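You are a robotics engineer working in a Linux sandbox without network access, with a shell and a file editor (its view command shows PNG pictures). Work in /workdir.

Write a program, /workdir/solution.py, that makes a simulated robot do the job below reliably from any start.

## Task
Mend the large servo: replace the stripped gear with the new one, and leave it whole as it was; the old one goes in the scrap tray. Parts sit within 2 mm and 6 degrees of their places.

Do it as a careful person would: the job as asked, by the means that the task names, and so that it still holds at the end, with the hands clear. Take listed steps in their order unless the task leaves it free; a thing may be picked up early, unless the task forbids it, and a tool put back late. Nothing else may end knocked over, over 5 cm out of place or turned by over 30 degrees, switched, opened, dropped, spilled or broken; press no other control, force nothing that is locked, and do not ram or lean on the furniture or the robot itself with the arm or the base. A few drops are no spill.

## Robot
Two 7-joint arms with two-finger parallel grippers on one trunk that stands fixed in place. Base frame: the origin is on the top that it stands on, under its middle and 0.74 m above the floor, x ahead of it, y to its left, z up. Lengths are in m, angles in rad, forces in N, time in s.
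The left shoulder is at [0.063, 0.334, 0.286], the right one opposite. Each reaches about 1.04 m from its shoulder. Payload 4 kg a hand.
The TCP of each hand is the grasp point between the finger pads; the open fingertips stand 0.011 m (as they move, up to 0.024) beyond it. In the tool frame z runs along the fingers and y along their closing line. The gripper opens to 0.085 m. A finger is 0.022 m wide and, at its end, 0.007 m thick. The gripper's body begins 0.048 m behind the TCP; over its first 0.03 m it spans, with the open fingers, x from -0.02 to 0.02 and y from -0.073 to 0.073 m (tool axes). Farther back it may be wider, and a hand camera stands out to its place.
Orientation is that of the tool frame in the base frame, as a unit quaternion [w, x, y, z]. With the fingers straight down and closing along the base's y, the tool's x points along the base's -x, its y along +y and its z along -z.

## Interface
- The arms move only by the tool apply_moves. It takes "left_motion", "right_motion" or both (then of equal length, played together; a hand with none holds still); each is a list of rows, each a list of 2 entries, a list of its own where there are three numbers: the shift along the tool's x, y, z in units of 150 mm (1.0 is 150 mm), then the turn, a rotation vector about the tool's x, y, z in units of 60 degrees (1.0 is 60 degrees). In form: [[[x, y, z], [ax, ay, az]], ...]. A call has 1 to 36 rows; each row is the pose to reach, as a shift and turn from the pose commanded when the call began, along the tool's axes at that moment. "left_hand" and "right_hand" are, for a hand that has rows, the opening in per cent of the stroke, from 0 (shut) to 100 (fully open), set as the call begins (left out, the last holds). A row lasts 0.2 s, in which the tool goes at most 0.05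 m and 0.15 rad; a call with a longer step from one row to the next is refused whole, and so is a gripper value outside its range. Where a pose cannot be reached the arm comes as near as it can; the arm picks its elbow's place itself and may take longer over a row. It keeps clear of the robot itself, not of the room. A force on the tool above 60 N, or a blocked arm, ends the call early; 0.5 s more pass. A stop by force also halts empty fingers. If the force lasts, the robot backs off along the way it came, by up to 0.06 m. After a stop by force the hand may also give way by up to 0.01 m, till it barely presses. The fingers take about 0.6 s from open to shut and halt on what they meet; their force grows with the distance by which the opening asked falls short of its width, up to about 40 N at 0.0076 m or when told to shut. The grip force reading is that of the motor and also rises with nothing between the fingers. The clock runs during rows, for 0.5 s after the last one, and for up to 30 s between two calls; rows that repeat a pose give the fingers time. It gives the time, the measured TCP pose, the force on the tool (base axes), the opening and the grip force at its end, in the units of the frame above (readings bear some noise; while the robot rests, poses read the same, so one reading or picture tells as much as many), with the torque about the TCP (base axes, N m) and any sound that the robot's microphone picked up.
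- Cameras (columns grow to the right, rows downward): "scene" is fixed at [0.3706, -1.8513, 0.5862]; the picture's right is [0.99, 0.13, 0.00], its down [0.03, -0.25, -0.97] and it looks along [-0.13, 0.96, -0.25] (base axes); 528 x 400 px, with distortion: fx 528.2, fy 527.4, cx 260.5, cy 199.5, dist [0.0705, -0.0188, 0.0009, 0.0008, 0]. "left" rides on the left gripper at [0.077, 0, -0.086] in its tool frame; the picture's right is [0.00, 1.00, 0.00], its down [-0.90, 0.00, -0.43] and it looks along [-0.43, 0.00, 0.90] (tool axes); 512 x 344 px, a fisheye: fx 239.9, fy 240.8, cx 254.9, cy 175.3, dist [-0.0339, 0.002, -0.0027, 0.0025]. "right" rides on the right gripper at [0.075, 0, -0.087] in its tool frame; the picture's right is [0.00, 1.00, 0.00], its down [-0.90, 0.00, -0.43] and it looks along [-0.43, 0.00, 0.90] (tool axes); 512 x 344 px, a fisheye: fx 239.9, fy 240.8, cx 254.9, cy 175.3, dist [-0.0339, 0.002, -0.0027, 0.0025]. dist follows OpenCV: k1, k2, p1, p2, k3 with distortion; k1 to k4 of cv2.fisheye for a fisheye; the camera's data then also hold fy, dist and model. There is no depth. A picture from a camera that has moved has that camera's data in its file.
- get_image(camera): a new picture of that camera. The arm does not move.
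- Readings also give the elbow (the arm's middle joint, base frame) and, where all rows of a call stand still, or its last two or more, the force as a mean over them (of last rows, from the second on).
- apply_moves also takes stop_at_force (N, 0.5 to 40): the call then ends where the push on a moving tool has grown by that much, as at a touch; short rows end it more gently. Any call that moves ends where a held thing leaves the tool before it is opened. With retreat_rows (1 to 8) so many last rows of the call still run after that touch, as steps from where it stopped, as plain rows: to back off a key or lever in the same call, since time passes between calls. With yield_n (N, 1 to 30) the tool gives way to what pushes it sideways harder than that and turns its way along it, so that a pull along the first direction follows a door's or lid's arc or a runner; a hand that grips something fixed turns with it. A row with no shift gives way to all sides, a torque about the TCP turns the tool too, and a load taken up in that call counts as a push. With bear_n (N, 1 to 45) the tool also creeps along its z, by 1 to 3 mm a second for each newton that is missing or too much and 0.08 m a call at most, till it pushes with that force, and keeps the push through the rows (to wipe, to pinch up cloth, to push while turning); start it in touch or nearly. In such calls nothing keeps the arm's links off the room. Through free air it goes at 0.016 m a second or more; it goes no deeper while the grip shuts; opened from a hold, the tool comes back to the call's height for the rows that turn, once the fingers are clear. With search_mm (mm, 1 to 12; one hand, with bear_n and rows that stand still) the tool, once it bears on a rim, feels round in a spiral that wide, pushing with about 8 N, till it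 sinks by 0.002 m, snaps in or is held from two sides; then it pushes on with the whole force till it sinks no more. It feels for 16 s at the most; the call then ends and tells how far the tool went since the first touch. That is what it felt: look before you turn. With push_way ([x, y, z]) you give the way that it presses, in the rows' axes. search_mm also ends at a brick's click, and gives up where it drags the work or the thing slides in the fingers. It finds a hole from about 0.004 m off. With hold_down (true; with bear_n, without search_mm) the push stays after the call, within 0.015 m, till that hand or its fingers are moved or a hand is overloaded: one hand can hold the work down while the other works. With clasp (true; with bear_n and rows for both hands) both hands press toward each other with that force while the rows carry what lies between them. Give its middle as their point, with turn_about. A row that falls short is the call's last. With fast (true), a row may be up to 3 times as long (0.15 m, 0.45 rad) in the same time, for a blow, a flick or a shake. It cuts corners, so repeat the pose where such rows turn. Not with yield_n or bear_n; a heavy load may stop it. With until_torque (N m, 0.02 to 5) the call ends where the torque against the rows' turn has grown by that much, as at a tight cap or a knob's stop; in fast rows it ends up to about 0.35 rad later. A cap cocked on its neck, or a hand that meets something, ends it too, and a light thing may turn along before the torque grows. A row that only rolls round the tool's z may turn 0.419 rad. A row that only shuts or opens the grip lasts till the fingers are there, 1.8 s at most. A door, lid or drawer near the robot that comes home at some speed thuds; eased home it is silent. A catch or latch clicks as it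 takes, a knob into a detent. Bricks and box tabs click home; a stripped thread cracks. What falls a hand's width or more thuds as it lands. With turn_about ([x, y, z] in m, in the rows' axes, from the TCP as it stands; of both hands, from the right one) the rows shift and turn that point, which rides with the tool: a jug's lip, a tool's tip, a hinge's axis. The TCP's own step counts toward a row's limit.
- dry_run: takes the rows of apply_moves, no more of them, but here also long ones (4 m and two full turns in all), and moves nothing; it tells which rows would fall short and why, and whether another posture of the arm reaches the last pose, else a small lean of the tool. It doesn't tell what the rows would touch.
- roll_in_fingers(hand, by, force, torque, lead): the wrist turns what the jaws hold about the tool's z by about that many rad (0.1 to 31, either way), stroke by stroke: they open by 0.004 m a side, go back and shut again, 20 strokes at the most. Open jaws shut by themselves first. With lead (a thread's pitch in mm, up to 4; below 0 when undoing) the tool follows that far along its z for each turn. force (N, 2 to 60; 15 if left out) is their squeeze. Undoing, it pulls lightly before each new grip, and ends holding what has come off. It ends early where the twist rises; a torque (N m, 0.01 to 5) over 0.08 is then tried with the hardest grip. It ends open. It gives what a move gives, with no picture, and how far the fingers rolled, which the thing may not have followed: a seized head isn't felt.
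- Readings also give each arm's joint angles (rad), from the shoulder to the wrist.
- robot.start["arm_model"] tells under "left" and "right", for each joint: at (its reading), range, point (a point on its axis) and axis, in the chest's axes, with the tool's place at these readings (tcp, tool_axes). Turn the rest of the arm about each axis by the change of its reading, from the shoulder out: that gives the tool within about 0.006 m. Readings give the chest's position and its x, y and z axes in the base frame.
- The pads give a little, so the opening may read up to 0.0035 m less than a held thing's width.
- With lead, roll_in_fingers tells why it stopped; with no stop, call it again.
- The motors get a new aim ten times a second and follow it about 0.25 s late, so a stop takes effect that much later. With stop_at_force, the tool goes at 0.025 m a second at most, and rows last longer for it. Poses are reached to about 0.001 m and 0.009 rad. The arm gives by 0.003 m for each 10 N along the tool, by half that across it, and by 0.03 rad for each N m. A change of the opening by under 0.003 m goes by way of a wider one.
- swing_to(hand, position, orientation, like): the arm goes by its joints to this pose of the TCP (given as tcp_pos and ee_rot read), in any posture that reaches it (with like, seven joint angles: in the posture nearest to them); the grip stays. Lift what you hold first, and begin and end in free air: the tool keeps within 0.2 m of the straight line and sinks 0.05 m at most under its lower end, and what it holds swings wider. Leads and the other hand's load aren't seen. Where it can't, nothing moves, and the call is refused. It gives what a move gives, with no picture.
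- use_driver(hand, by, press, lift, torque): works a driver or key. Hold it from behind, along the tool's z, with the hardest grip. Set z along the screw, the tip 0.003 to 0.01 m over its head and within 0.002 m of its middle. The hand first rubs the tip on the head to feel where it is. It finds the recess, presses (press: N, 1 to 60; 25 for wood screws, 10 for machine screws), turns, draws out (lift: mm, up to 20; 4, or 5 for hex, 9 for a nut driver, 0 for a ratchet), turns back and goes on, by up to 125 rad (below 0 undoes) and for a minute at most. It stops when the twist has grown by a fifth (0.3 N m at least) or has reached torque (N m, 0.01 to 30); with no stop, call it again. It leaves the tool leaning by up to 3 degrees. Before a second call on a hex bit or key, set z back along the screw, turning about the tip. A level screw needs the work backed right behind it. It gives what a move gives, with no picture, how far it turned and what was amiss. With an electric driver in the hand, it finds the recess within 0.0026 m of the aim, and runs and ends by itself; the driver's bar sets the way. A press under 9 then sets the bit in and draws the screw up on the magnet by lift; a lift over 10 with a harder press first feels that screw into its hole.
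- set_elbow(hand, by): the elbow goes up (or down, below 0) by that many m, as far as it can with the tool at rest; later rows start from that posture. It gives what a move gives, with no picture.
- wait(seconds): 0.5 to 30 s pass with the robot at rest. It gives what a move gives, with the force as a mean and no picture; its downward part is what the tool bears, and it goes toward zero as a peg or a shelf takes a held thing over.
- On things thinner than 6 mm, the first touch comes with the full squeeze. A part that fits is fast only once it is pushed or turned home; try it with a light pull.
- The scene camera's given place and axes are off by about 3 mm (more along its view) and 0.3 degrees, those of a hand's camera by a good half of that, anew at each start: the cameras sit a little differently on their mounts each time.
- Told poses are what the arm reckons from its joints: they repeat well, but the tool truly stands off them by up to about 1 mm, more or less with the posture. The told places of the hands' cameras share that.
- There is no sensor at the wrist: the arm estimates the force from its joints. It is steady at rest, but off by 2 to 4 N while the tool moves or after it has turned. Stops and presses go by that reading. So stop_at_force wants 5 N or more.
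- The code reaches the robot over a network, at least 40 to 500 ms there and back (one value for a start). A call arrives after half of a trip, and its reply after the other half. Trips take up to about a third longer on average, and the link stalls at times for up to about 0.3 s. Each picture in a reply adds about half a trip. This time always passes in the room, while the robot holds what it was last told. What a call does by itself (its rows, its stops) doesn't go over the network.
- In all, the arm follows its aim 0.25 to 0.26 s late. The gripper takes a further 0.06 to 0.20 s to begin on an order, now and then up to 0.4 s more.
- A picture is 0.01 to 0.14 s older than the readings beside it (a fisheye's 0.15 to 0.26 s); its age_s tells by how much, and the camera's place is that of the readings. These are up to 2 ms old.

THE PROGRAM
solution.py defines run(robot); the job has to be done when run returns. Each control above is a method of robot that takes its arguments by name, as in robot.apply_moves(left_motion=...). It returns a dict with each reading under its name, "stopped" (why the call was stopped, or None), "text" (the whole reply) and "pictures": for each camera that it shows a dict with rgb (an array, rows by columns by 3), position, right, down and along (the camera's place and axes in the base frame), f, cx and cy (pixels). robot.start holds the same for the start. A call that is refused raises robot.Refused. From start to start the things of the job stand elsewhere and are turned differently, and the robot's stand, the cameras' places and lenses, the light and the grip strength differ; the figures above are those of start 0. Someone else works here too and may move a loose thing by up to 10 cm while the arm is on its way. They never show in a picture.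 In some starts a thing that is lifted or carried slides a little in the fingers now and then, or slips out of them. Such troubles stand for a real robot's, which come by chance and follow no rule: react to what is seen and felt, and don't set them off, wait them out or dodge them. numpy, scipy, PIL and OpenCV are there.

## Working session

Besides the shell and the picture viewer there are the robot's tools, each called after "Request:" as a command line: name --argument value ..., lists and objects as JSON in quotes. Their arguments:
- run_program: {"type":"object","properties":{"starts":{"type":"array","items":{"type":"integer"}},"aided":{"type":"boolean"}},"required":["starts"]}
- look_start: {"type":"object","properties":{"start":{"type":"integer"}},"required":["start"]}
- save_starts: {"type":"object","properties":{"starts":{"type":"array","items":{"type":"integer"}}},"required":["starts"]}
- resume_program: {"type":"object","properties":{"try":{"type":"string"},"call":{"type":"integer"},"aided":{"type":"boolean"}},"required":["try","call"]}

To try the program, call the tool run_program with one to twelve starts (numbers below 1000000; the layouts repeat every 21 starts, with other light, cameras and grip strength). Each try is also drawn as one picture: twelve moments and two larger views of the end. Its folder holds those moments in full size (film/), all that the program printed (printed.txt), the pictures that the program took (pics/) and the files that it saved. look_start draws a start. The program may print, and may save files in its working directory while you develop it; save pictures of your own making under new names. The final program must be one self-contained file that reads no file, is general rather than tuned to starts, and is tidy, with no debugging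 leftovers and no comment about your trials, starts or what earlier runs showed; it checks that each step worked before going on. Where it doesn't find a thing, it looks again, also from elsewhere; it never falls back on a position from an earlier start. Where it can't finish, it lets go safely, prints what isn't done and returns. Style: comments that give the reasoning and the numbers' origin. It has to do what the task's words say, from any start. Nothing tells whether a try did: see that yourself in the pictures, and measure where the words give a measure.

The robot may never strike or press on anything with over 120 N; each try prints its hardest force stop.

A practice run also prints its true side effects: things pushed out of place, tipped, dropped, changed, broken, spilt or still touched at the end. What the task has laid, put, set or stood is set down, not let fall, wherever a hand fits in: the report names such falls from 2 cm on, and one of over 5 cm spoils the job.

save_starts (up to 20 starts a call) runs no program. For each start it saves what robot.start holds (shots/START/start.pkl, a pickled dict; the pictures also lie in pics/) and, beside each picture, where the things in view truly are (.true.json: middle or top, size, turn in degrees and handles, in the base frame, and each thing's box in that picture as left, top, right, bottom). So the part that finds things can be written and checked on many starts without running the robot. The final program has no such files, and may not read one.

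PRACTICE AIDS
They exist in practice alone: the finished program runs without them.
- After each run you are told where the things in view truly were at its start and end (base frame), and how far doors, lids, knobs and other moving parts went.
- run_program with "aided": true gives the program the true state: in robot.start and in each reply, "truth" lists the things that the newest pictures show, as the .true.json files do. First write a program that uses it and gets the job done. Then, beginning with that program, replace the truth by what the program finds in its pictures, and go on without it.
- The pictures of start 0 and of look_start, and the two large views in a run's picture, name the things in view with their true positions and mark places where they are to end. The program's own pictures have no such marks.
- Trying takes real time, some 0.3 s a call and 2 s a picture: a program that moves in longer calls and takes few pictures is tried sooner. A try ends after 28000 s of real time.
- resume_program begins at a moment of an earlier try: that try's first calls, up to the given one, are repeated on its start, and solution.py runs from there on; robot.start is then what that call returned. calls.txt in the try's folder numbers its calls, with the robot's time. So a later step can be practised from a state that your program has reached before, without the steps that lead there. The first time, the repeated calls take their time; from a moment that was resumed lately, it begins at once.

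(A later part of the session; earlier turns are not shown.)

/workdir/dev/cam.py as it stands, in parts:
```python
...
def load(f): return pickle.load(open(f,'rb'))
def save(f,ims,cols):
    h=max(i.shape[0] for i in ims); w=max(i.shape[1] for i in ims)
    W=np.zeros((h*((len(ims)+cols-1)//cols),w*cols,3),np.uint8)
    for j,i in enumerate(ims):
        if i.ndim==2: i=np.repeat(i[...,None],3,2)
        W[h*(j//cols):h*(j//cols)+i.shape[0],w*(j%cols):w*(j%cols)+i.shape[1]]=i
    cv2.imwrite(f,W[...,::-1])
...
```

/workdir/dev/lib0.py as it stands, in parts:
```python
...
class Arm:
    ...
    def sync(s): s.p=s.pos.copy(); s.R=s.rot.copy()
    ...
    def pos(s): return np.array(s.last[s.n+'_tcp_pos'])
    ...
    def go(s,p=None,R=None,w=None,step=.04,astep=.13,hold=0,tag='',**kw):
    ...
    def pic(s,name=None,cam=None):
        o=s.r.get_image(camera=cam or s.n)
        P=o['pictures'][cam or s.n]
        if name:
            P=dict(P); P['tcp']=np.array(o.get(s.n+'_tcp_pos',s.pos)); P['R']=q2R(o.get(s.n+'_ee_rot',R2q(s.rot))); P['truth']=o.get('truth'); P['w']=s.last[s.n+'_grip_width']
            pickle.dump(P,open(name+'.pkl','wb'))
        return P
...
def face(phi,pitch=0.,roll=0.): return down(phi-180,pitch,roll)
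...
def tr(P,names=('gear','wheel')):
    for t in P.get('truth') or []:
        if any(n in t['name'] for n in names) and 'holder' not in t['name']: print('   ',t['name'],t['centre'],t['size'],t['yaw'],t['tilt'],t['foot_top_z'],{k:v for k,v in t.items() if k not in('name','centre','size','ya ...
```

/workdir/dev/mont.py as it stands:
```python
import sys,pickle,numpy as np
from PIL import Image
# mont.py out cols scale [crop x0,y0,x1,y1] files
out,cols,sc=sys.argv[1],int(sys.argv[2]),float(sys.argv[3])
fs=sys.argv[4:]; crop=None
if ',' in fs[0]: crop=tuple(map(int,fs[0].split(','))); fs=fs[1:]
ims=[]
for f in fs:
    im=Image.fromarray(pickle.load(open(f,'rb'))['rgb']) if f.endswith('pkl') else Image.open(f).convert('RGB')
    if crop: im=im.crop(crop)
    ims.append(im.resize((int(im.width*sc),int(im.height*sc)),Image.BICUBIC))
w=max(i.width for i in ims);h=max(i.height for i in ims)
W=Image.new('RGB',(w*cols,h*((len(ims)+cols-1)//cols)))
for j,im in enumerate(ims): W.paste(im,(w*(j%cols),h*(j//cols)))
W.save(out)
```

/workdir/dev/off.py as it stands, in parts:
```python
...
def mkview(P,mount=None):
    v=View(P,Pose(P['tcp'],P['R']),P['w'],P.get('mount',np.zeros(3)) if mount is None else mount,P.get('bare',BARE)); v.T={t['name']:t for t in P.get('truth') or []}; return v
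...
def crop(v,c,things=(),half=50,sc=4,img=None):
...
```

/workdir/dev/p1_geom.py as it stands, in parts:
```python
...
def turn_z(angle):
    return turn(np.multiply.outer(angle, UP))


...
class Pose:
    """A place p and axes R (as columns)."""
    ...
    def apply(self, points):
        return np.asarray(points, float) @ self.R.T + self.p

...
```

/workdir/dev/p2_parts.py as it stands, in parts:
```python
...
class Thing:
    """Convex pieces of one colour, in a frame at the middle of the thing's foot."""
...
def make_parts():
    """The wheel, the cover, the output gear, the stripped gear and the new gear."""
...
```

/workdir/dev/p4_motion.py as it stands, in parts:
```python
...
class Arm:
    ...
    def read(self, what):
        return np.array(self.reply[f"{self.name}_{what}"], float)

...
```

View /tmp/a.png

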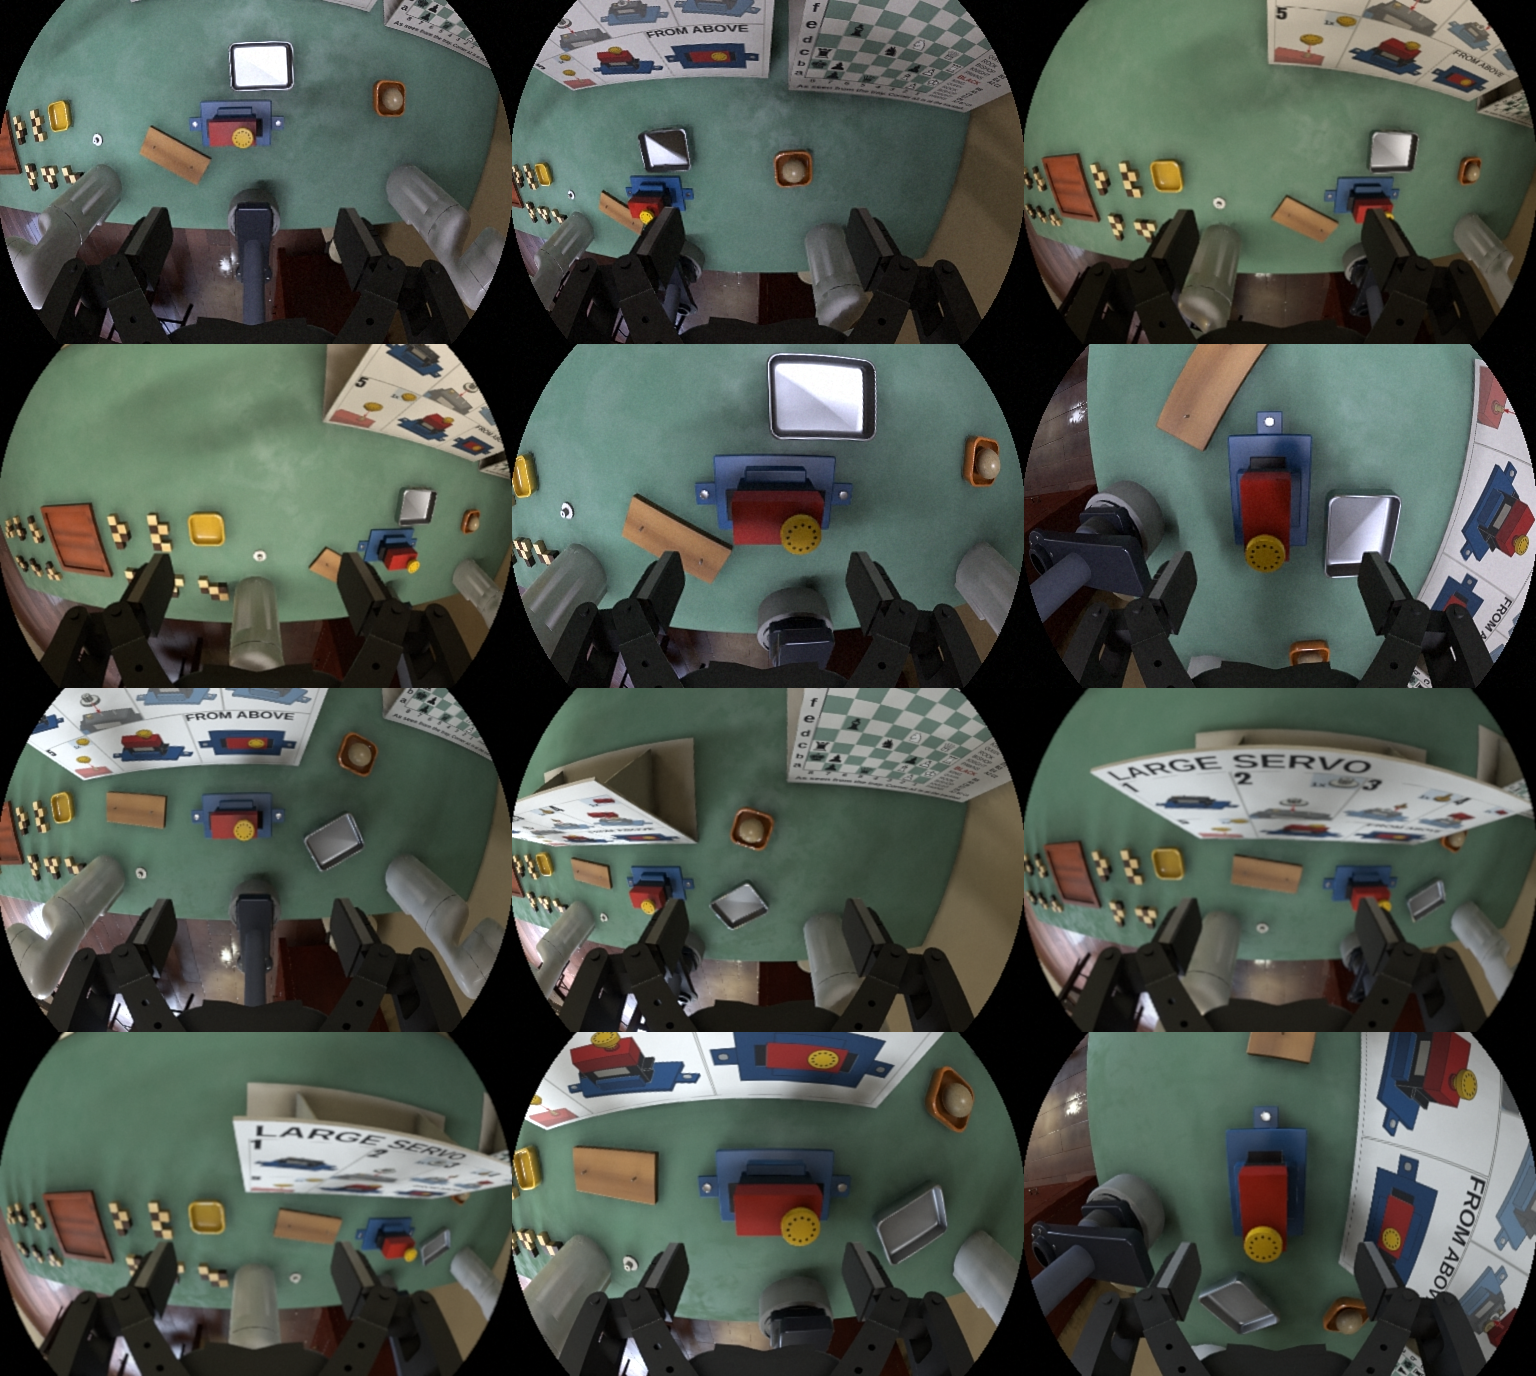

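View /workdir/start0/pics/000_scene.png

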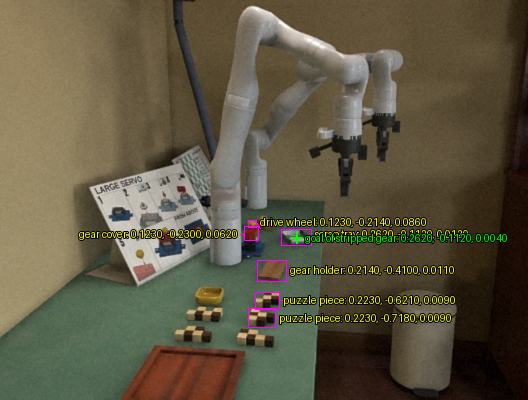

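```bash
cd /workdir && cat dev/e2.py dev/e4.py; tail -22 runs/004_start14/calls.txt | cut -c1-150; cut -c1-330 runs/004_start14/printed.txt | tail -32
```

```text
def run(robot):
    A=Arm(robot,'right'); B=Arm(robot,'left')
    R=face(90)
    B.sw([.3,.45,.35],face(-60))
    A.sw([.177,.014,.2],R)
    def views(n,c,z):
        for ph in (0,90,180):
            A.go([c[0],c[1],z],face(ph),hold=2); P=A.pic(f'{n}_{ph}')
        A.camto([c[0],c[1],z+.0865],R,hold=2); P=A.pic(f'{n}_top'); tr(P)
    def take(n,x,y,z,w,lift):
        A.go([x,y,z+.04],R,w=w); A.go([x,y,z],hold=2); A.go(w=0,hold=4,tag='grip'); A.pic(n+'_grip')
        for k in range(1,5): A.go([x,y,z+.002*k],hold=2,tag='pull')
        A.go([x,y,z+lift],step=.005,hold=2); tr(A.pic(n+'_held'))
    def put(x,y,z,w):
        A.go([x,y,A.p[2]]); A.go([x,y,z+.008]); A.go([x,y,z-.006],stop_at_force=6,step=.002,tag='touch'); A.go(w=w,hold=3); A.go([x,y,.14],hold=2); tr(A.pic())
    take('wheel',.177,.014,.107,.05,.04)
    put(.28,-.06,.029,.05)
    views('nowheel',(.177,.03),.12)
    take('cover',.177,.03,.082,.06,.06)
    put(.28,.03,.033,.06)
    views('nocover',(.177,.03),.12)
def run(robot):
    A=Arm(robot,'right'); B=Arm(robot,'left')
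    R=face(90)
    def take(n,x,y,z,w,lift):
        A.go([x,y,.15],R,w=w); A.go([x,y,z],hold=2); A.go(w=0,hold=4,tag='grip'); p=A.pos
        A.go([x,y,z+lift],step=.005,hold=2); tr(A.pic(n+'_held'),[n]); return p
    def put(x,y,z,w):
        A.go([x,y,A.p[2]]); A.go([x,y,z+.008]); A.go([x,y,z-.006],stop_at_force=6,step=.002,tag='touch'); A.go(w=w,hold=3); A.go([x,y,.14],hold=2)
    def trial(n,x,y,z,up,offs):
        for dx,dy in offs:
            X,Y=x+dx/1000,y+dy/1000
            A.go([X,Y,z+up],hold=1)
            A.go([X,Y,z-.003],stop_at_force=6,step=.002,tag=f'TRY {dx} {dy}')
            if A.pos[2]>z+.002:
                A.go(hold=4,bear_n=10,search_mm=4,tag='SEARCH'); A.sync()
                tr(A.pic(),[n])
            A.go([A.p[0],A.p[1],z+up],R,step=.005)
    take('output',.177,.014,.090,.03,.05)
    trial('output',.177,.014,.090,.016,[(0,0),(.6,0),(1.2,0),(0,-1),(0,1),(2,-1),(-1,2)])
    A.go([.177,.014,.14])
    put(.28,.11,.038,.04)
    take('stripped',.177,.033,.083,.035,.05)
    trial('stripped',.177,.033,.083,.02,[(0,0),(.6,0),(1.2,0),(0,-1),(0,1),(2,-1),(-1,2)])
29 51.6 s apply_moves
30 51.7 s get_image
31 53.0 s apply_moves
32 54.3 s apply_moves
33 55.5 s apply_moves
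34 56.7 s apply_moves
35 60.0 s apply_moves
36 60.1 s get_image
37 61.4 s apply_moves
38 62.6 s apply_moves
39 64.6 s apply_moves
40 66.3 s apply_moves
41 67.9 s apply_moves
42 68.0 s get_image
43 71.8 s apply_moves
44 71.9 s get_image
45 75.6 s apply_moves
46 75.7 s get_image
47 79.4 s apply_moves
48 79.5 s get_image
49 83.2 s apply_moves
50 83.4 s get_image
 t 39.5 cmd [0.177 0.03  0.12 ] pos [0.1777 0.0299 0.1206] dR [-0.    0.32  0.16] F [-1.9, 1.7, -0.3] M [-0.07, -0.22, -0.06] w 0.0504 gf 0.1 stop None []
 t 43.3 cmd [0.177 0.03  0.12 ] pos [0.1776 0.0301 0.1204] dR [ 0.11  0.34 -0.11] F [-3.9, -3.1, -1.9] M [0.57, -0.65, -0.09] w 0.0504 gf 0.0 stop None []
 t 47.1 cmd [ 0.177 -0.046  0.12 ] pos [ 0.1769 -0.0458  0.1203] dR [ 0.32  0.32 -0.  ] F [-0.3, 1.1, 0.0] M [-0.12, -0.02, -0.02] w 0.0504 gf 0.1 stop None []
    new gear [0.087, 0.057, 0.008] [0.025, 0.023, 0.016] -173.0 0 [0.0, 0.016] {}
    output gear [0.177, 0.014, 0.069] [0.025, 0.024, 0.034] -90.0 0 [0.052, 0.086] {}
    gear cover [0.177, 0.03, 0.062] [0.068, 0.036, 0.026] -90.0 0 [0.049, 0.075] {}
    drive wheel [0.279, -0.06, 0.008] [0.028, 0.028, 0.015] -90.0 0 [0.0, 0.015] {}
 t 48.4 cmd [0.177 0.03  0.122] pos [0.1779 0.0303 0.1219] dR [-0.16  0.32 -0.  ] F [-0.3, -1.0, -2.0] M [0.15, -0.21, -0.05] w 0.0605 gf 0.1 stop None []
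 t 49.6 cmd [0.177 0.03  0.082] pos [0.1773 0.0299 0.0825] dR [ 0.08  0.24 -0.  ] F [-1.6, 0.6, 0.1] M [-0.16, -0.31, -0.06] w 0.0605 gf 0.1 stop None []
grip t 51.6 cmd [0.177 0.03  0.082] pos [0.1773 0.0298 0.0826] dR [ 0.08  0.24 -0.  ] F [-2.0, 0.4, 0.3] M [-0.05, -0.36, -0.1] w 0.036 gf 39.9 stop None []
pull t 53.0 cmd [0.177 0.03  0.084] pos [0.1773 0.0298 0.0826] dR [ 0.08  0.24 -0.  ] F [-1.6, 1.4, -6.0] M [-0.03, -0.35, -0.1] w 0.036 gf 40.0 stop None []
pull t 54.3 cmd [0.177 0.03  0.086] pos [0.1774 0.0297 0.0867] dR [ 0.08  0.24 -0.  ] F [-1.8, 0.1, 0.6] M [0.01, -0.28, -0.05] w 0.036 gf 39.7 stop None ['heard: pop']
pull t 55.5 cmd [0.177 0.03  0.088] pos [0.1773 0.0295 0.0885] dR [ 0.08  0.24 -0.  ] F [-1.6, -0.2, 0.1] M [0.08, -0.23, -0.03] w 0.036 gf 39.7 stop None []
pull t 56.7 cmd [0.177 0.03  0.09 ] pos [0.1774 0.0296 0.0905] dR [ 0.08  0.24 -0.  ] F [-1.7, 0.4, -0.4] M [0.02, -0.23, -0.18] w 0.036 gf 39.5 stop None []
 t 60.0 cmd [0.177 0.03  0.142] pos [0.178  0.0298 0.1423] dR [ 0.08  0.24 -0.  ] F [-2.3, 1.0, -1.1] M [0.04, -0.46, -0.17] w 0.036 gf 39.6 stop None []
    new gear [0.087, 0.057, 0.008] [0.025, 0.023, 0.016] -173.0 0 [0.0, 0.016] {}
    gear cover [0.178, 0.03, 0.122] [0.068, 0.036, 0.026] -90.0 0 [0.109, 0.135] {}
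    drive wheel [0.279, -0.06, 0.008] [0.028, 0.028, 0.015] -90.0 0 [0.0, 0.015] {}
 t 61.4 cmd [0.28  0.03  0.142] pos [0.2807 0.0301 0.142 ] dR [0.08 0.24 0.16] F [-2.3, -0.5, -0.3] M [0.11, -0.45, -0.12] w 0.036 gf 40.3 stop None []
 t 62.6 cmd [0.28  0.03  0.041] pos [0.2801 0.0299 0.0409] dR [0.08 0.24 0.16] F [-2.0, 1.0, -0.4] M [-0.22, -0.25, 0.04] w 0.036 gf 39.1 stop None []
touch t 64.6 cmd [0.28  0.03  0.027] pos [0.2803 0.03   0.0335] dR [ 0.08  0.24 -0.  ] F [1.2, -0.1, 0.3] M [0.06, 0.33, -0.05] w 0.036 gf 39.5 stop stopped in row 7 (right hand): the force on the tool changed by as much as was asked; the commanded pose now lies on the row's line, as far along as the tool got ["stopped in row 7 
 t 66.3 cmd [0.2803 0.03   0.0335] pos [0.2803 0.0301 0.0335] dR [0. 0. 0.] F [1.5, 0.3, -0.2] M [0.06, 0.43, -0.04] w 0.06 gf 0.0 stop None []
 t 67.9 cmd [0.28 0.03 0.14] pos [0.2794 0.0297 0.1401] dR [ 0.   -0.    0.16] F [0.1, -0.5, 0.9] M [0.15, 0.13, -0.13] w 0.06 gf 0.1 stop None []
 t 71.8 cmd [0.177 0.03  0.12 ] pos [0.1766 0.0298 0.1203] dR [ 0.    0.   -0.23] F [1.0, 2.3, 1.1] M [-0.14, 0.22, -0.11] w 0.06 gf 0.1 stop None []
 t 75.6 cmd [0.177 0.03  0.12 ] pos [0.1768 0.0298 0.12  ] dR [-0.16 -0.16 -0.16] F [0.1, -0.7, 0.2] M [0.19, 0.14, -0.28] w 0.06 gf 0.0 stop None []
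 t 79.4 cmd [0.177 0.03  0.12 ] pos [0.1764 0.0301 0.1202] dR [-0.11  0.    0.11] F [-1.4, -4.1, -0.7] M [0.79, -0.26, -0.2] w 0.06 gf 0.0 stop None []
 t 83.2 cmd [ 0.177 -0.046  0.12 ] pos [ 0.1767 -0.0464  0.1196] dR [0.08 0.08 0.16] F [-0.6, 1.0, -0.3] M [0.04, -0.07, -0.13] w 0.06 gf 0.1 stop None []
    new gear [0.087, 0.057, 0.008] [0.025, 0.023, 0.016] -173.0 0 [0.0, 0.016] {}
    output gear [0.177, 0.014, 0.069] [0.025, 0.024, 0.034] -90.0 0 [0.052, 0.086] {}
    gear cover [0.28, 0.03, 0.013] [0.068, 0.036, 0.026] -90.0 0 [0.0, 0.026] {}
    drive wheel [0.279, -0.06, 0.008] [0.028, 0.028, 0.015] -90.0 0 [0.0, 0.015] {}
    stripped gear [0.177, 0.033, 0.06] [0.025, 0.023, 0.016] -90.0 0 [0.052, 0.068] {}
```

```bash
cd /workdir && cat > dev/e5.py <<'E'
def run(robot):
    A=Arm(robot,'right'); B=Arm(robot,'left')
    R=face(90)
    def show(s,tag=''):
        if tag:
            l=s.last
            print(tag,'pos',(s.pos*1000).round(1),'F',l['right_wrist_force'],'w',l['right_grip_width'],[t[:150] for t in l['text'].split('\n') if not t.startswith(('left','right_','chest','time','right joints allow'))])
    Arm.show=show
    def take(n,x,y,z,w):
        A.go([x,y,.15],R,w=w); A.go([x,y,z],hold=2); A.go(w=0,hold=4,tag='grip')
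        A.go([x,y,.15],step=.02,hold=2)
    def trial(n,x,y,z,up,offs):
        for dx,dy,da in offs:
            X,Y=x+dx/1000,y+dy/1000
            A.go([X,Y,z+up],face(90+da),hold=1)
            A.go([X,Y,z-.003],stop_at_force=6,step=.002,tag=f'TRY {dx} {dy} {da}')
            if A.pos[2]>z+.0015:
                A.go(hold=4,bear_n=10,search_mm=4,tag='  SEARCH'); A.sync()
            A.go(hold=4,bear_n=20,tag='  PRESS'); A.sync()
            tr(A.pic(),[n])
            A.go(A.p+[0,0,.001],hold=2,tag='  up1')
            A.go(A.p+[0,0,.001],hold=2,tag='  up2')
            if (dx,dy,da)!=offs[-1]: A.go([A.p[0],A.p[1],z+up],step=.005,tag='  off')
    take('cover',.28,.03,.033,.06); A.go([.177,.03,.15])
    trial('cover',.177,.03,.082,.045,[(0,0,0),(1.2,0,0),(0,-1.5,0),(0,0,4),(2.5,1,0),(0,0.01,0)])
    A.go(hold=4,bear_n=20,tag='  PRESS'); A.sync()
    A.go(w=.06,hold=3); A.go([.177,.03,.15])
    take('wheel',.279,-.06,.029,.05); A.go([.177,.014,.15])
    trial('wheel',.177,.014,.107,.02,[(0,0,0),(1.2,0,0),(0,-1.5,0),(0,0,15),(2.5,1,0),(0,0,10)])
    A.go(hold=4,bear_n=20,tag='  PRESS'); A.sync()
    A.go(w=.06,hold=3); A.go([.177,.03,.15])
E
cat dev/lib0.py dev/e5.py > solution.py
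```

```text
(no output)
```

Request:
resume_program --try "runs/004_start14" --call 50 --aided true

```text
start 14: the program ran to its end; ended at 288 s after 106 calls; force stops 0; side effects: none; picture: runs/009_start14/film.png
truly, at the start (base frame, m): new gear middle [0.087, 0.057, 0.008], turned -173.0 degrees; gear cover middle [0.177, 0.03, 0.062], turned -90.0 degrees; drive wheel middle [0.177, 0.014, 0.086], turned -90.0 degrees; scrap top [0.091, -0.123, 0.004], turned -94.0 degrees; position card middle [0.466, -0.435, 0.124], turned -90.0 degrees; leaflet middle [0.472, 0.001, 0.133], turned -88.0 degrees; gear holder middle [0.188, 0.208, 0.011], turned -90.0 degrees; small dish middle [0.227, 0.42, 0.011], turned -90.0 degrees; trackball ball middle [0.182, -0.253, 0.025], turned -161.0 degrees; small dish middle [0.182, -0.253, 0.011], turned -64.0 degrees
truly, at the end (base frame, m): new gear middle [0.087, 0.057, 0.008], turned -173.0 degrees; output gear middle [0.177, 0.014, 0.069], turned -89.0 degrees; gear cover middle [0.175, 0.029, 0.065], turned -81.0 degrees; drive wheel middle [0.177, 0.014, 0.086], turned -81.0 degrees; stripped gear middle [0.177, 0.033, 0.06], turned -90.0 degrees; scrap top [0.091, -0.123, 0.004], turned -94.0 degrees; scrap tray middle [0.091, -0.123, 0.012], turned -94.0 degrees; gear holder middle [0.188, 0.208, 0.011], turned -90.0 degrees; leaflet middle [0.472, 0.001, 0.133], turned -88.0 degrees; trackball ball middle [0.182, -0.253, 0.025], turned -161.0 degrees; small dish middle [0.182, -0.253, 0.011], turned -64.0 degrees; small dish middle [0.227, 0.42, 0.011], turned -90.0 degrees; puzzle piece middle [0.217, 0.518, 0.009], turned 179.0 degrees; puzzle piece middle [0.217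, 0.615, 0.009], turned -88.0 degrees; puzzle piece middle [0.077, 0.518, 0.009], turned -1.0 degrees; puzzle piece middle [0.077, 0.421, 0.009], turned -177.0 degrees
os [177.2  14.4 118.5] F [-0.2, 0.9, -2.1] w 0.0275 ['heard: pop, pop']
TRY 0 -1.5 0 pos [176.9  12.4 109.2] F [-0.9, 1.6, 1.5] w 0.0275 ["stopped in row 7 (right hand): the force on the tool changed by as much as was asked; the commanded pose now lies on the row's line, as far along as t"]
  SEARCH pos [177.   14.3 101.5] F [0.0, 0.4, 1.3] w 0.0275 ['the right tool went since the first touch: [-0.0003, 0.0015, -0.0009]', 'heard: snap', 'stopped in row 5 (right hand): it sank and bears again, or is held from two sides; the commanded pose is now the measured one']
  PRESS pos [177.1  14.7 101.4] F [-0.9, -3.6, 20.2] w 0.0275 []
  up1 pos [177.1  15.1 101.5] F [-0.7, -3.5, 18.0] w 0.0275 []
  up2 pos [177.2  15.2 101.5] F [-0.6, -2.8, 15.3] w 0.0275 []
  off pos [177.   14.9 118.8] F [0.3, -0.9, -0.2] w 0.0275 []
TRY 0 0 15 pos [176.6  14.2 104.5] F [-0.8, 2.3, 1.9] w 0.0275 ["stopped in row 10 (right hand): the force on the tool changed by as much as was asked; the commanded pose now lies on the row's line, as far along as "]
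  PRESS pos [176.6  14.  104.3] F [-2.8, -3.4, 20.4] w 0.0275 []
  up1 pos [176.7  14.1 104.3] F [-2.4, -2.9, 18.4] w 0.0275 []
  up2 pos [176.7  14.1 104.3] F [-2.4, -2.3, 16.1] w 0.0275 []
  off pos [177.1  13.8 119.4] F [-0.8, 0.7, 0.8] w 0.0275 []
TRY 2.5 1 0 pos [180.   15.  112.5] F [1.4, 0.8, 0.4] w 0.0275 ["stopped in row 6 (right hand): the force on the tool changed by as much as was asked; the commanded pose now lies on the row's line, as far along as t"]
  SEARCH pos [176.6  15.8 101.5] F [1.2, 0.8, 0.9] w 0.0275 ['the right tool went since the first touch: [-0.0034, 0.0007, -0.0109]', 'stopped in row 5 (right hand): it sank and bears again, or is held from two sides; the commanded pose is now the measured one']
  PRESS pos [176.7  16.  101.4] F [-0.2, -3.4, 20.0] w 0.0275 []
  up1 pos [176.8  16.  101.4] F [-0.1, -3.3, 19.8] w 0.0275 []
  up2 pos [176.8  16.1 101.4] F [-0.1, -3.0, 17.7] w 0.0275 []
  off pos [176.5  15.8 118.5] F [1.9, 0.0, -2.2] w 0.0275 []
TRY 0 0 10 pos [176.4  14.4 101.5] F [-0.8, 0.6, 0.8] w 0.0275 ["stopped in row 11 (right hand): the force on the tool changed by as much as was asked; the commanded pose now lies on the row's line, as far along as "]
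  PRESS pos [176.6  14.5 101.3] F [-2.3, -2.3, 19.4] w 0.0275 []
  up1 pos [176.6  14.6 101.3] F [-2.3, -1.8, 17.0] w 0.0275 []
  up2 pos [176.6  14.6 101.4] F [-2.2, -1.3, 14.6] w 0.0275 []
  PRESS pos [176.7  14.8 101.3] F [-2.5, -2.2, 19.3] w 0.0275 []
```

```bash
cd /workdir && head -60 runs/009_start14/printed.txt | sed 's/stopped in row \([0-9]*\) (right hand): the force.*/STOP\1/; s/the commanded pose.*//' | cut -c1-250
```

```text
grip pos [280.5  29.6  33.3] F [0.6, -0.4, 0.5] w 0.036 []
TRY 0 0 0 pos [177.2  30.3  90.9] F [0.4, -0.3, -1.2] w 0.036 ["STOP21
  SEARCH pos [179.3  28.1  85.2] F [-0.1, 0.3, -0.5] w 0.036 ['the right tool went since the first touch: [0.0021, -0.0023, -0.0055]', 'stopped in row 5 (right hand): it sank and bears again, or is held from two sides; 
  PRESS pos [179.8  28.9  84.6] F [-1.8, -4.1, 19.3] w 0.036 []
  up1 pos [179.8  29.4  84.7] F [-1.8, -2.0, 17.0] w 0.036 []
  up2 pos [180.   29.4  84.7] F [-2.0, -1.9, 14.2] w 0.036 []
  off pos [179.3  27.8 118.2] F [0.3, -0.6, -3.7] w 0.036 []
TRY 1.2 0 0 pos [177.8  29.3  90.7] F [-0.3, 0.1, -0.2] w 0.036 ["STOP17
  SEARCH pos [175.3  29.4  84.8] F [0.7, -0.1, 1.6] w 0.036 ['the right tool went since the first touch: [-0.0024, 0.0003, -0.006]', 'stopped in row 5 (right hand): it sank and bears again, or is held from two sides; 
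  PRESS pos [177.1  29.4  82.2] F [3.7, -4.8, 18.2] w 0.036 ['heard: snap']
  up1 pos [177.1  29.4  82.1] F [4.4, -6.0, 16.0] w 0.036 []
  up2 pos [177.1  29.4  82. ] F [4.5, -5.9, 13.5] w 0.036 []
  off pos [174.8  30.3 120. ] F [-1.4, 0.4, -0.8] w 0.036 ['heard: pop']
TRY 0 -1.5 0 pos [174.8  29.4  98.7] F [1.8, 0.3, 0.9] w 0.036 ["STOP13
  SEARCH pos [177.7  30.9  90.3] F [0.2, 1.2, 1.8] w 0.036 ['the right tool went since the first touch: [0.0026, 0.0012, -0.0083]', 'stopped in row 5 (right hand): it sank and bears again, or is held from two sides; 
  PRESS pos [177.7  31.2  89.9] F [-1.2, -3.0, 22.1] w 0.036 []
  up1 pos [177.8  31.3  89.9] F [-1.1, -2.6, 20.0] w 0.036 []
  up2 pos [177.8  31.1  90. ] F [-0.8, -1.8, 17.5] w 0.036 []
  off pos [177.8  30.5 118.3] F [1.7, -0.1, 0.0] w 0.036 []
TRY 0 0 4 pos [176.8  30.1  90.1] F [-0.5, -0.6, -2.0] w 0.036 ["STOP17
  SEARCH pos [177.3  29.5  82.1] F [-1.4, -1.1, -1.3] w 0.036 ['the right tool went since the first touch: [0.0005, -0.0007, -0.0054]', 'heard: snap', 'stopped in row 5 (right hand): it sank and bears again, or is held from two sides; 
  PRESS pos [177.3  29.4  82. ] F [-2.1, -5.5, 19.1] w 0.036 []
  up1 pos [177.3  29.3  82. ] F [-1.4, -5.0, 16.6] w 0.036 []
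  up2 pos [177.4  29.3  81.9] F [-0.8, -4.2, 14.4] w 0.036 []
  off pos [178.2  30.1 119. ] F [-0.9, 0.4, -1.1] w 0.036 ['heard: pop']
TRY 2.5 1 0 pos [180.5  32.1  98.4] F [1.1, -0.4, 1.8] w 0.036 ["STOP13
  SEARCH pos [176.8  28.   90.3] F [0.7, -1.6, 1.2] w 0.036 ['the right tool went since the first touch: [-0.0037, -0.0041, -0.0081]', 'stopped in row 5 (right hand): it sank and bears again, or is held from two sides; 
  PRESS pos [177.2  29.6  90. ] F [-0.8, -4.2, 18.9] w 0.036 []
  up1 pos [177.5  30.   90. ] F [-1.0, -3.0, 16.3] w 0.036 []
  up2 pos [177.2  30.1  90. ] F [0.2, -2.2, 14.1] w 0.036 []
  off pos [176.5  28.  119.1] F [1.9, 0.0, 0.3] w 0.036 []
TRY 0 0.01 0 pos [177.4  29.1  81.9] F [-1.4, 1.4, -2.8] w 0.036 ['heard: snap', "STOP20
  PRESS pos [177.4  29.   81.9] F [-1.0, -4.9, 20.1] w 0.036 []
  up1 pos [177.3  29.1  81.8] F [-1.3, -4.4, 19.7] w 0.036 []
  up2 pos [177.3  29.1  81.8] F [-1.3, -3.5, 14.8] w 0.036 []
  PRESS pos [177.3  29.1  81.8] F [-1.4, -3.0, 19.0] w 0.036 []
grip pos [279.5 -59.5  23.8] F [-0.2, -2.3, 12.4] w 0.0275 []
TRY 0 0 0 pos [176.9  14.2 101.8] F [0.2, 0.0, 1.7] w 0.0275 ['heard: snap', "STOP11
  PRESS pos [177.1  14.3 101.7] F [-1.4, -2.8, 19.6] w 0.0275 []
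  up1 pos [177.1  14.4 101.7] F [-1.5, -2.7, 19.6] w 0.0275 []
  up2 pos [177.1  14.5 101.7] F [-1.4, -2.6, 17.4] w 0.0275 []
  off pos [176.9  13.9 118.7] F [0.3, -1.8, 0.1] w 0.0275 ['heard: pop']
TRY 1.2 0 0 pos [177.5  13.9 109.3] F [-1.3, 1.1, 0.4] w 0.0275 ["STOP8
  SEARCH pos [176.9  14.5 101.5] F [-1.3, 1.7, 1.3] w 0.0275 ['the right tool went since the first touch: [-0.0006, 0.0007, -0.0007]', 'heard: snap', 'stopped in row 5 (right hand): it sank and bears again, or is held from two sides; 
  PRESS pos [177.   14.9 101.4] F [-1.9, -2.1, 19.9] w 0.0275 []
  up1 pos [177.   15.  101.4] F [-2.0, -2.0, 19.6] w 0.0275 []
  up2 pos [177.   15.2 101.7] F [-2.1, -1.7, 17.2] w 0.0275 []
  off pos [177.2  14.4 118.5] F [-0.2, 0.9, -2.1] w 0.0275 ['heard: pop, pop']
TRY 0 -1.5 0 pos [176.9  12.4 109.2] F [-0.9, 1.6, 1.5] w 0.0275 ["STOP7
  SEARCH pos [177.   14.3 101.5] F [0.0, 0.4, 1.3] w 0.0275 ['the right tool went since the first touch: [-0.0003, 0.0015, -0.0009]', 'heard: snap', 'stopped in row 5 (right hand): it sank and bears again, or is held from two sides; 
  PRESS pos [177.1  14.7 101.4] F [-0.9, -3.6, 20.2] w 0.0275 []
  up1 pos [177.1  15.1 101.5] F [-0.7, -3.5, 18.0] w 0.0275 []
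  up2 pos [177.2  15.2 101.5] F [-0.6, -2.8, 15.3] w 0.0275 []
  off pos [177.   14.9 118.8] F [0.3, -0.9, -0.2] w 0.0275 []
TRY 0 0 15 pos [176.6  14.2 104.5] F [-0.8, 2.3, 1.9] w 0.0275 ["STOP10
  PRESS pos [176.6  14.  104.3] F [-2.8, -3.4, 20.4] w 0.0275 []
  up1 pos [176.7  14.1 104.3] F [-2.4, -2.9, 18.4] w 0.0275 []
  up2 pos [176.7  14.1 104.3] F [-2.4, -2.3, 16.1] w 0.0275 []
  off pos [177.1  13.8 119.4] F [-0.8, 0.7, 0.8] w 0.0275 []
TRY 2.5 1 0 pos [180.   15.  112.5] F [1.4, 0.8, 0.4] w 0.0275 ["STOP6
```

View /workdir/runs/009_start14/film.png

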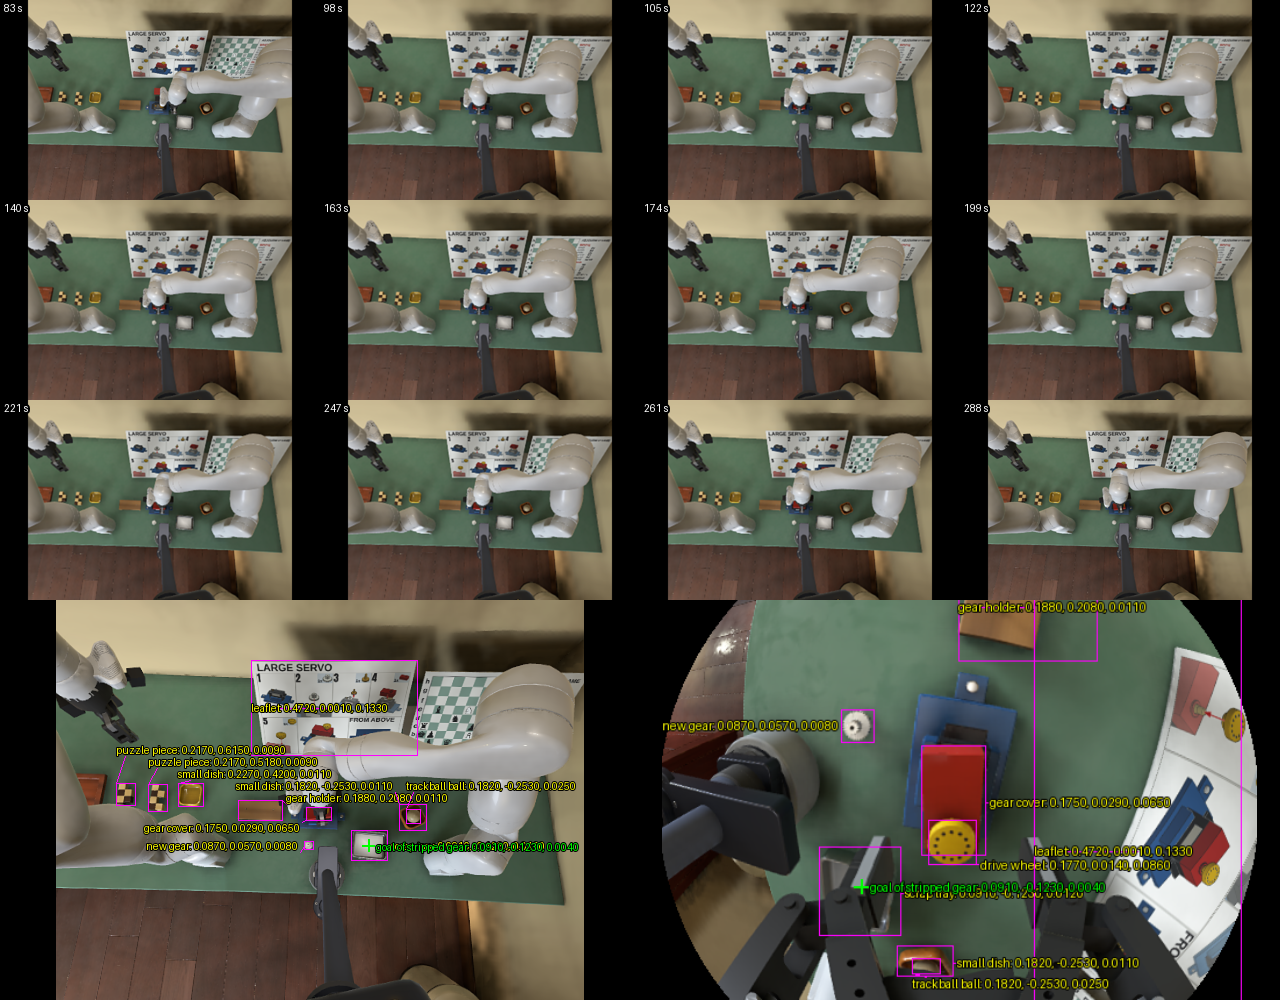

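```bash
cd /workdir && ls runs/009_start14/pics | tail -30 | tr '\n' ' '; cat > /tmp/a.py <<'E'
import glob,json
for f in sorted(glob.glob('/workdir/runs/009_start14/pics/*.true.json'))[-12:]:
    print(f[-22:],[(t['name'],t['centre'],t['yaw'],t['tilt']) for t in json.load(open(f))['things'] if t['name'] in('gear cover','drive wheel','output gear')])
E
python3 /tmp/a.py; python3 dev/mont.py /tmp/a.png 4 2 166,150,346,330 $(ls runs/009_start14/pics/*right.png | tail -12)
```

```text
064_right.json 064_right.png 077_right.json 077_right.png 087_right.json 087_right.png 097_right.json 097_right.png 107_right.json 107_right.png 117_right.json 117_right.png 125_right.json 125_right.png 141_right.json 141_right.png 150_right.json 150_right.png 158_right.json 158_right.png 166_right.json 166_right.png 175_right.json 175_right.png 183_right.json 183_right.png 
```

View /tmp/a.png

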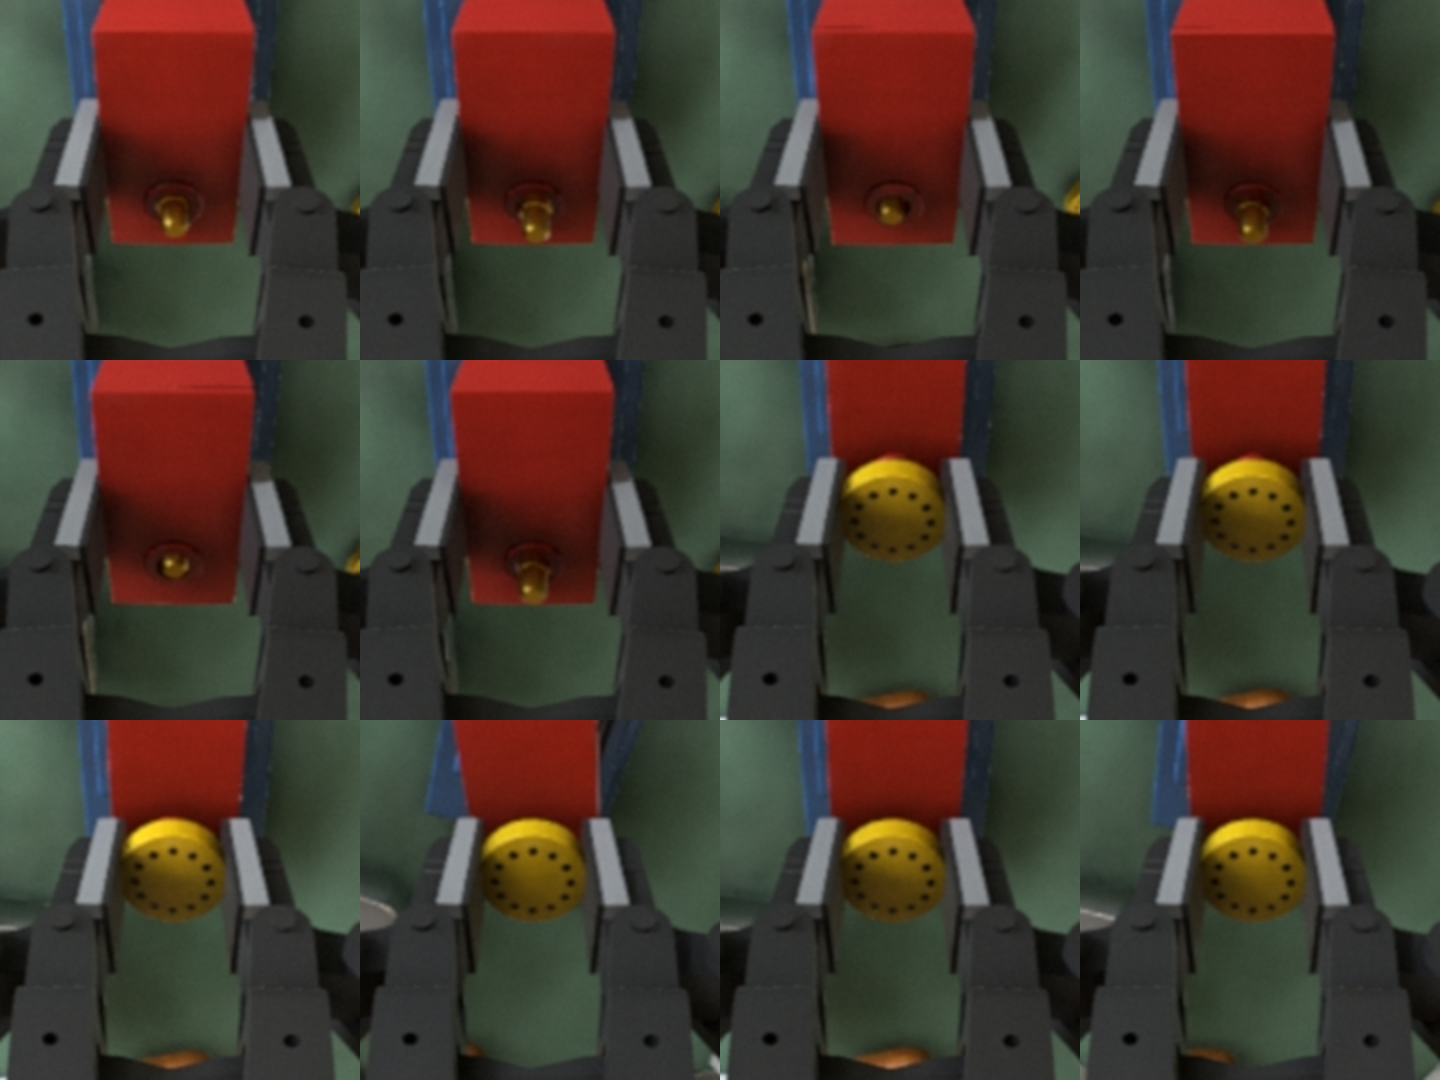

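```bash
cd /workdir
cat > /tmp/a.py <<'E'
exec(open('/workdir/dev/off.py').read())
wheel,cover,output,old,new=make_parts()
body=Thing('b','blue',SERVO_BODY); S=Pose([.177,.03,0],turn_z(-np.pi/2))
ims=[]
for n in ('bare_0','bare_90','noout_90'):
    v=mkview(load(f'/workdir/runs/005_start14/{n}.pkl'))
    ims.append(crop(v,[.177,.03,.03],[(Thing('b','blue',[p]),S) for p in SERVO_BODY[:4]] if n!='noout_90' else [],half=100,sc=2.5))
for n in ('old_held','out_held','old_grip'):
    v=mkview(load(f'/workdir/runs/005_start14/{n}.pkl'))
    ims.append(crop(v,v.tool.apply([0,0,.025]),half=62.5,sc=4) if 0 else crop(v,v.tool.apply([0,0,.025]),half=62,sc=4))
save('/tmp/a.png',ims,3)
E
python3 /tmp/a.py
```

```text
(no output)
```

View /tmp/a.png

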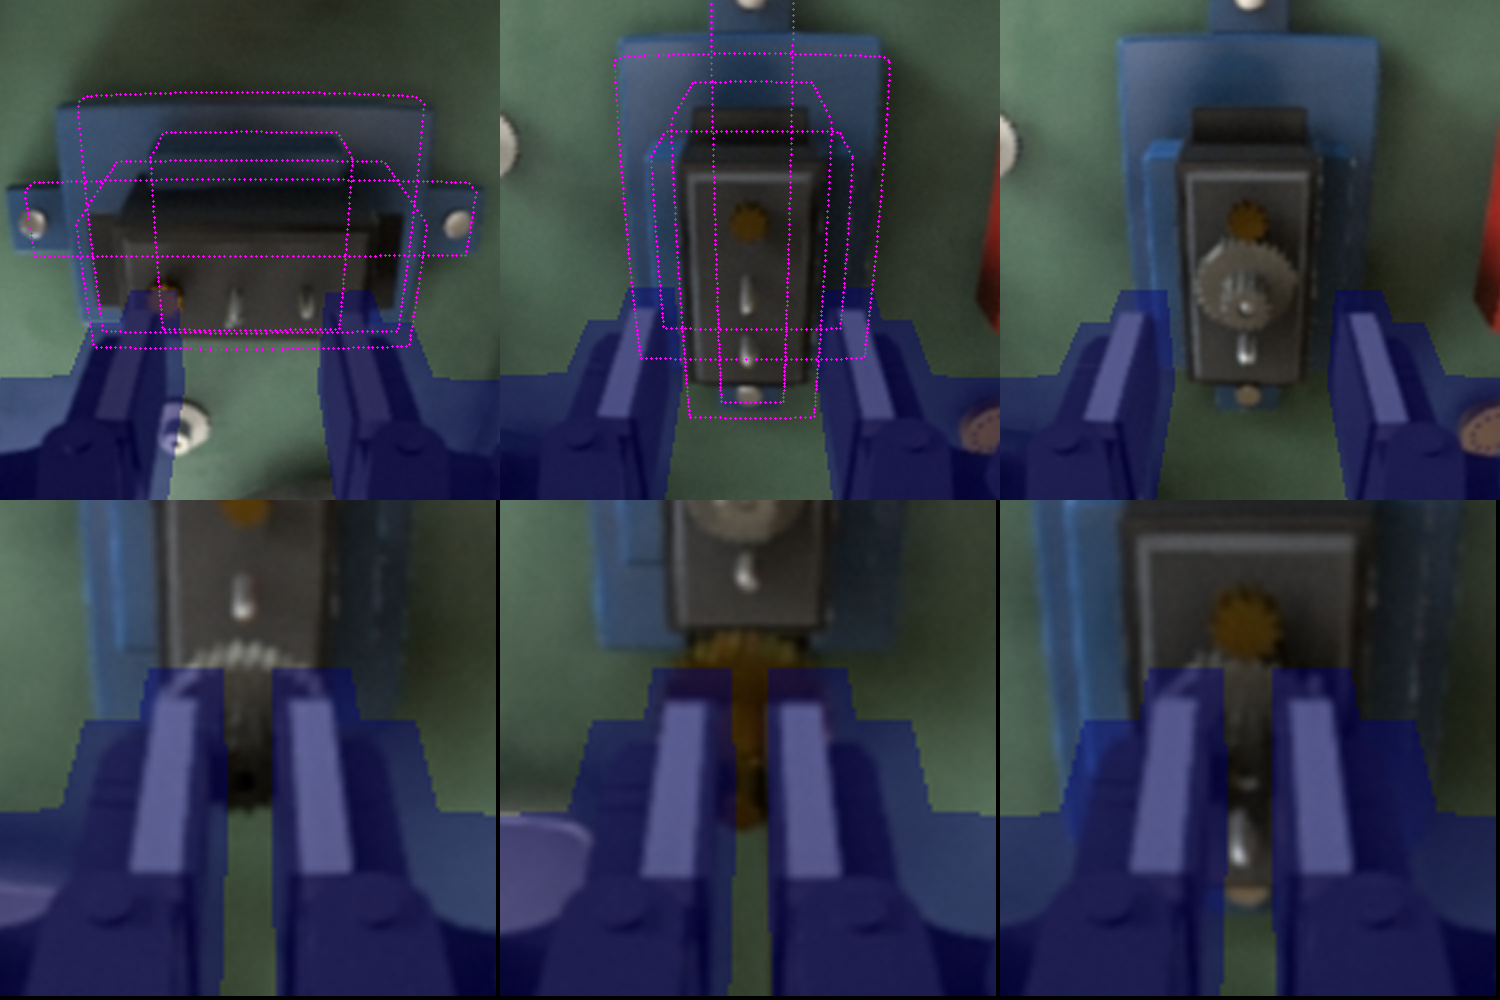

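```bash
cd /workdir && cat > /tmp/a.py <<'E'
exec(open('/workdir/dev/off.py').read())
wheel,cover,output,old,new=make_parts()
S=Pose([.177,.03,0],turn_z(-np.pi/2))
m=np.zeros(3)
V=[mkview(load(f'/workdir/runs/004_start14/nowheel_{n}.pkl'),m) for n in ('0','90','180','top')]
S=fit(V,[(cover,cover.seat)],S,ON_A_LEVEL,mount=m); print(S.p*1000,np.degrees(S.yaw),m*1000)
B=[box(0.16, 0.023, 0, 0.006), box(0.12, 0.08, 0, 0.006), box(0.06, 0.052, 0, 0.024), box(0.068, 0.036, 0, .049), box(0.088, 0.028, 0.028, .032)]
ims=[]
for n in ('bare_0','bare_90','bare_180'):
    v=mkview(load(f'/workdir/runs/005_start14/{n}.pkl'),m)
    ims.append(crop(v,[.177,.03,.03],[(Thing('b','blue',[p]),S) for p in B],half=100,sc=2.5))
for n in ('old_held','wheel_held','cover_held'):
    v=mkview(load(f'/workdir/runs/005_start14/{n}.pkl'),m)
    ims.append(crop(v,v.tool.apply([0,0,.025]),half=62,sc=4))
save('/tmp/a.png',ims,3)
E
python3 /tmp/a.py
```

```text
[177.95  30.17   0.  ] -90.43962797122433 [ 0.76  1.44 -0.8 ]
```

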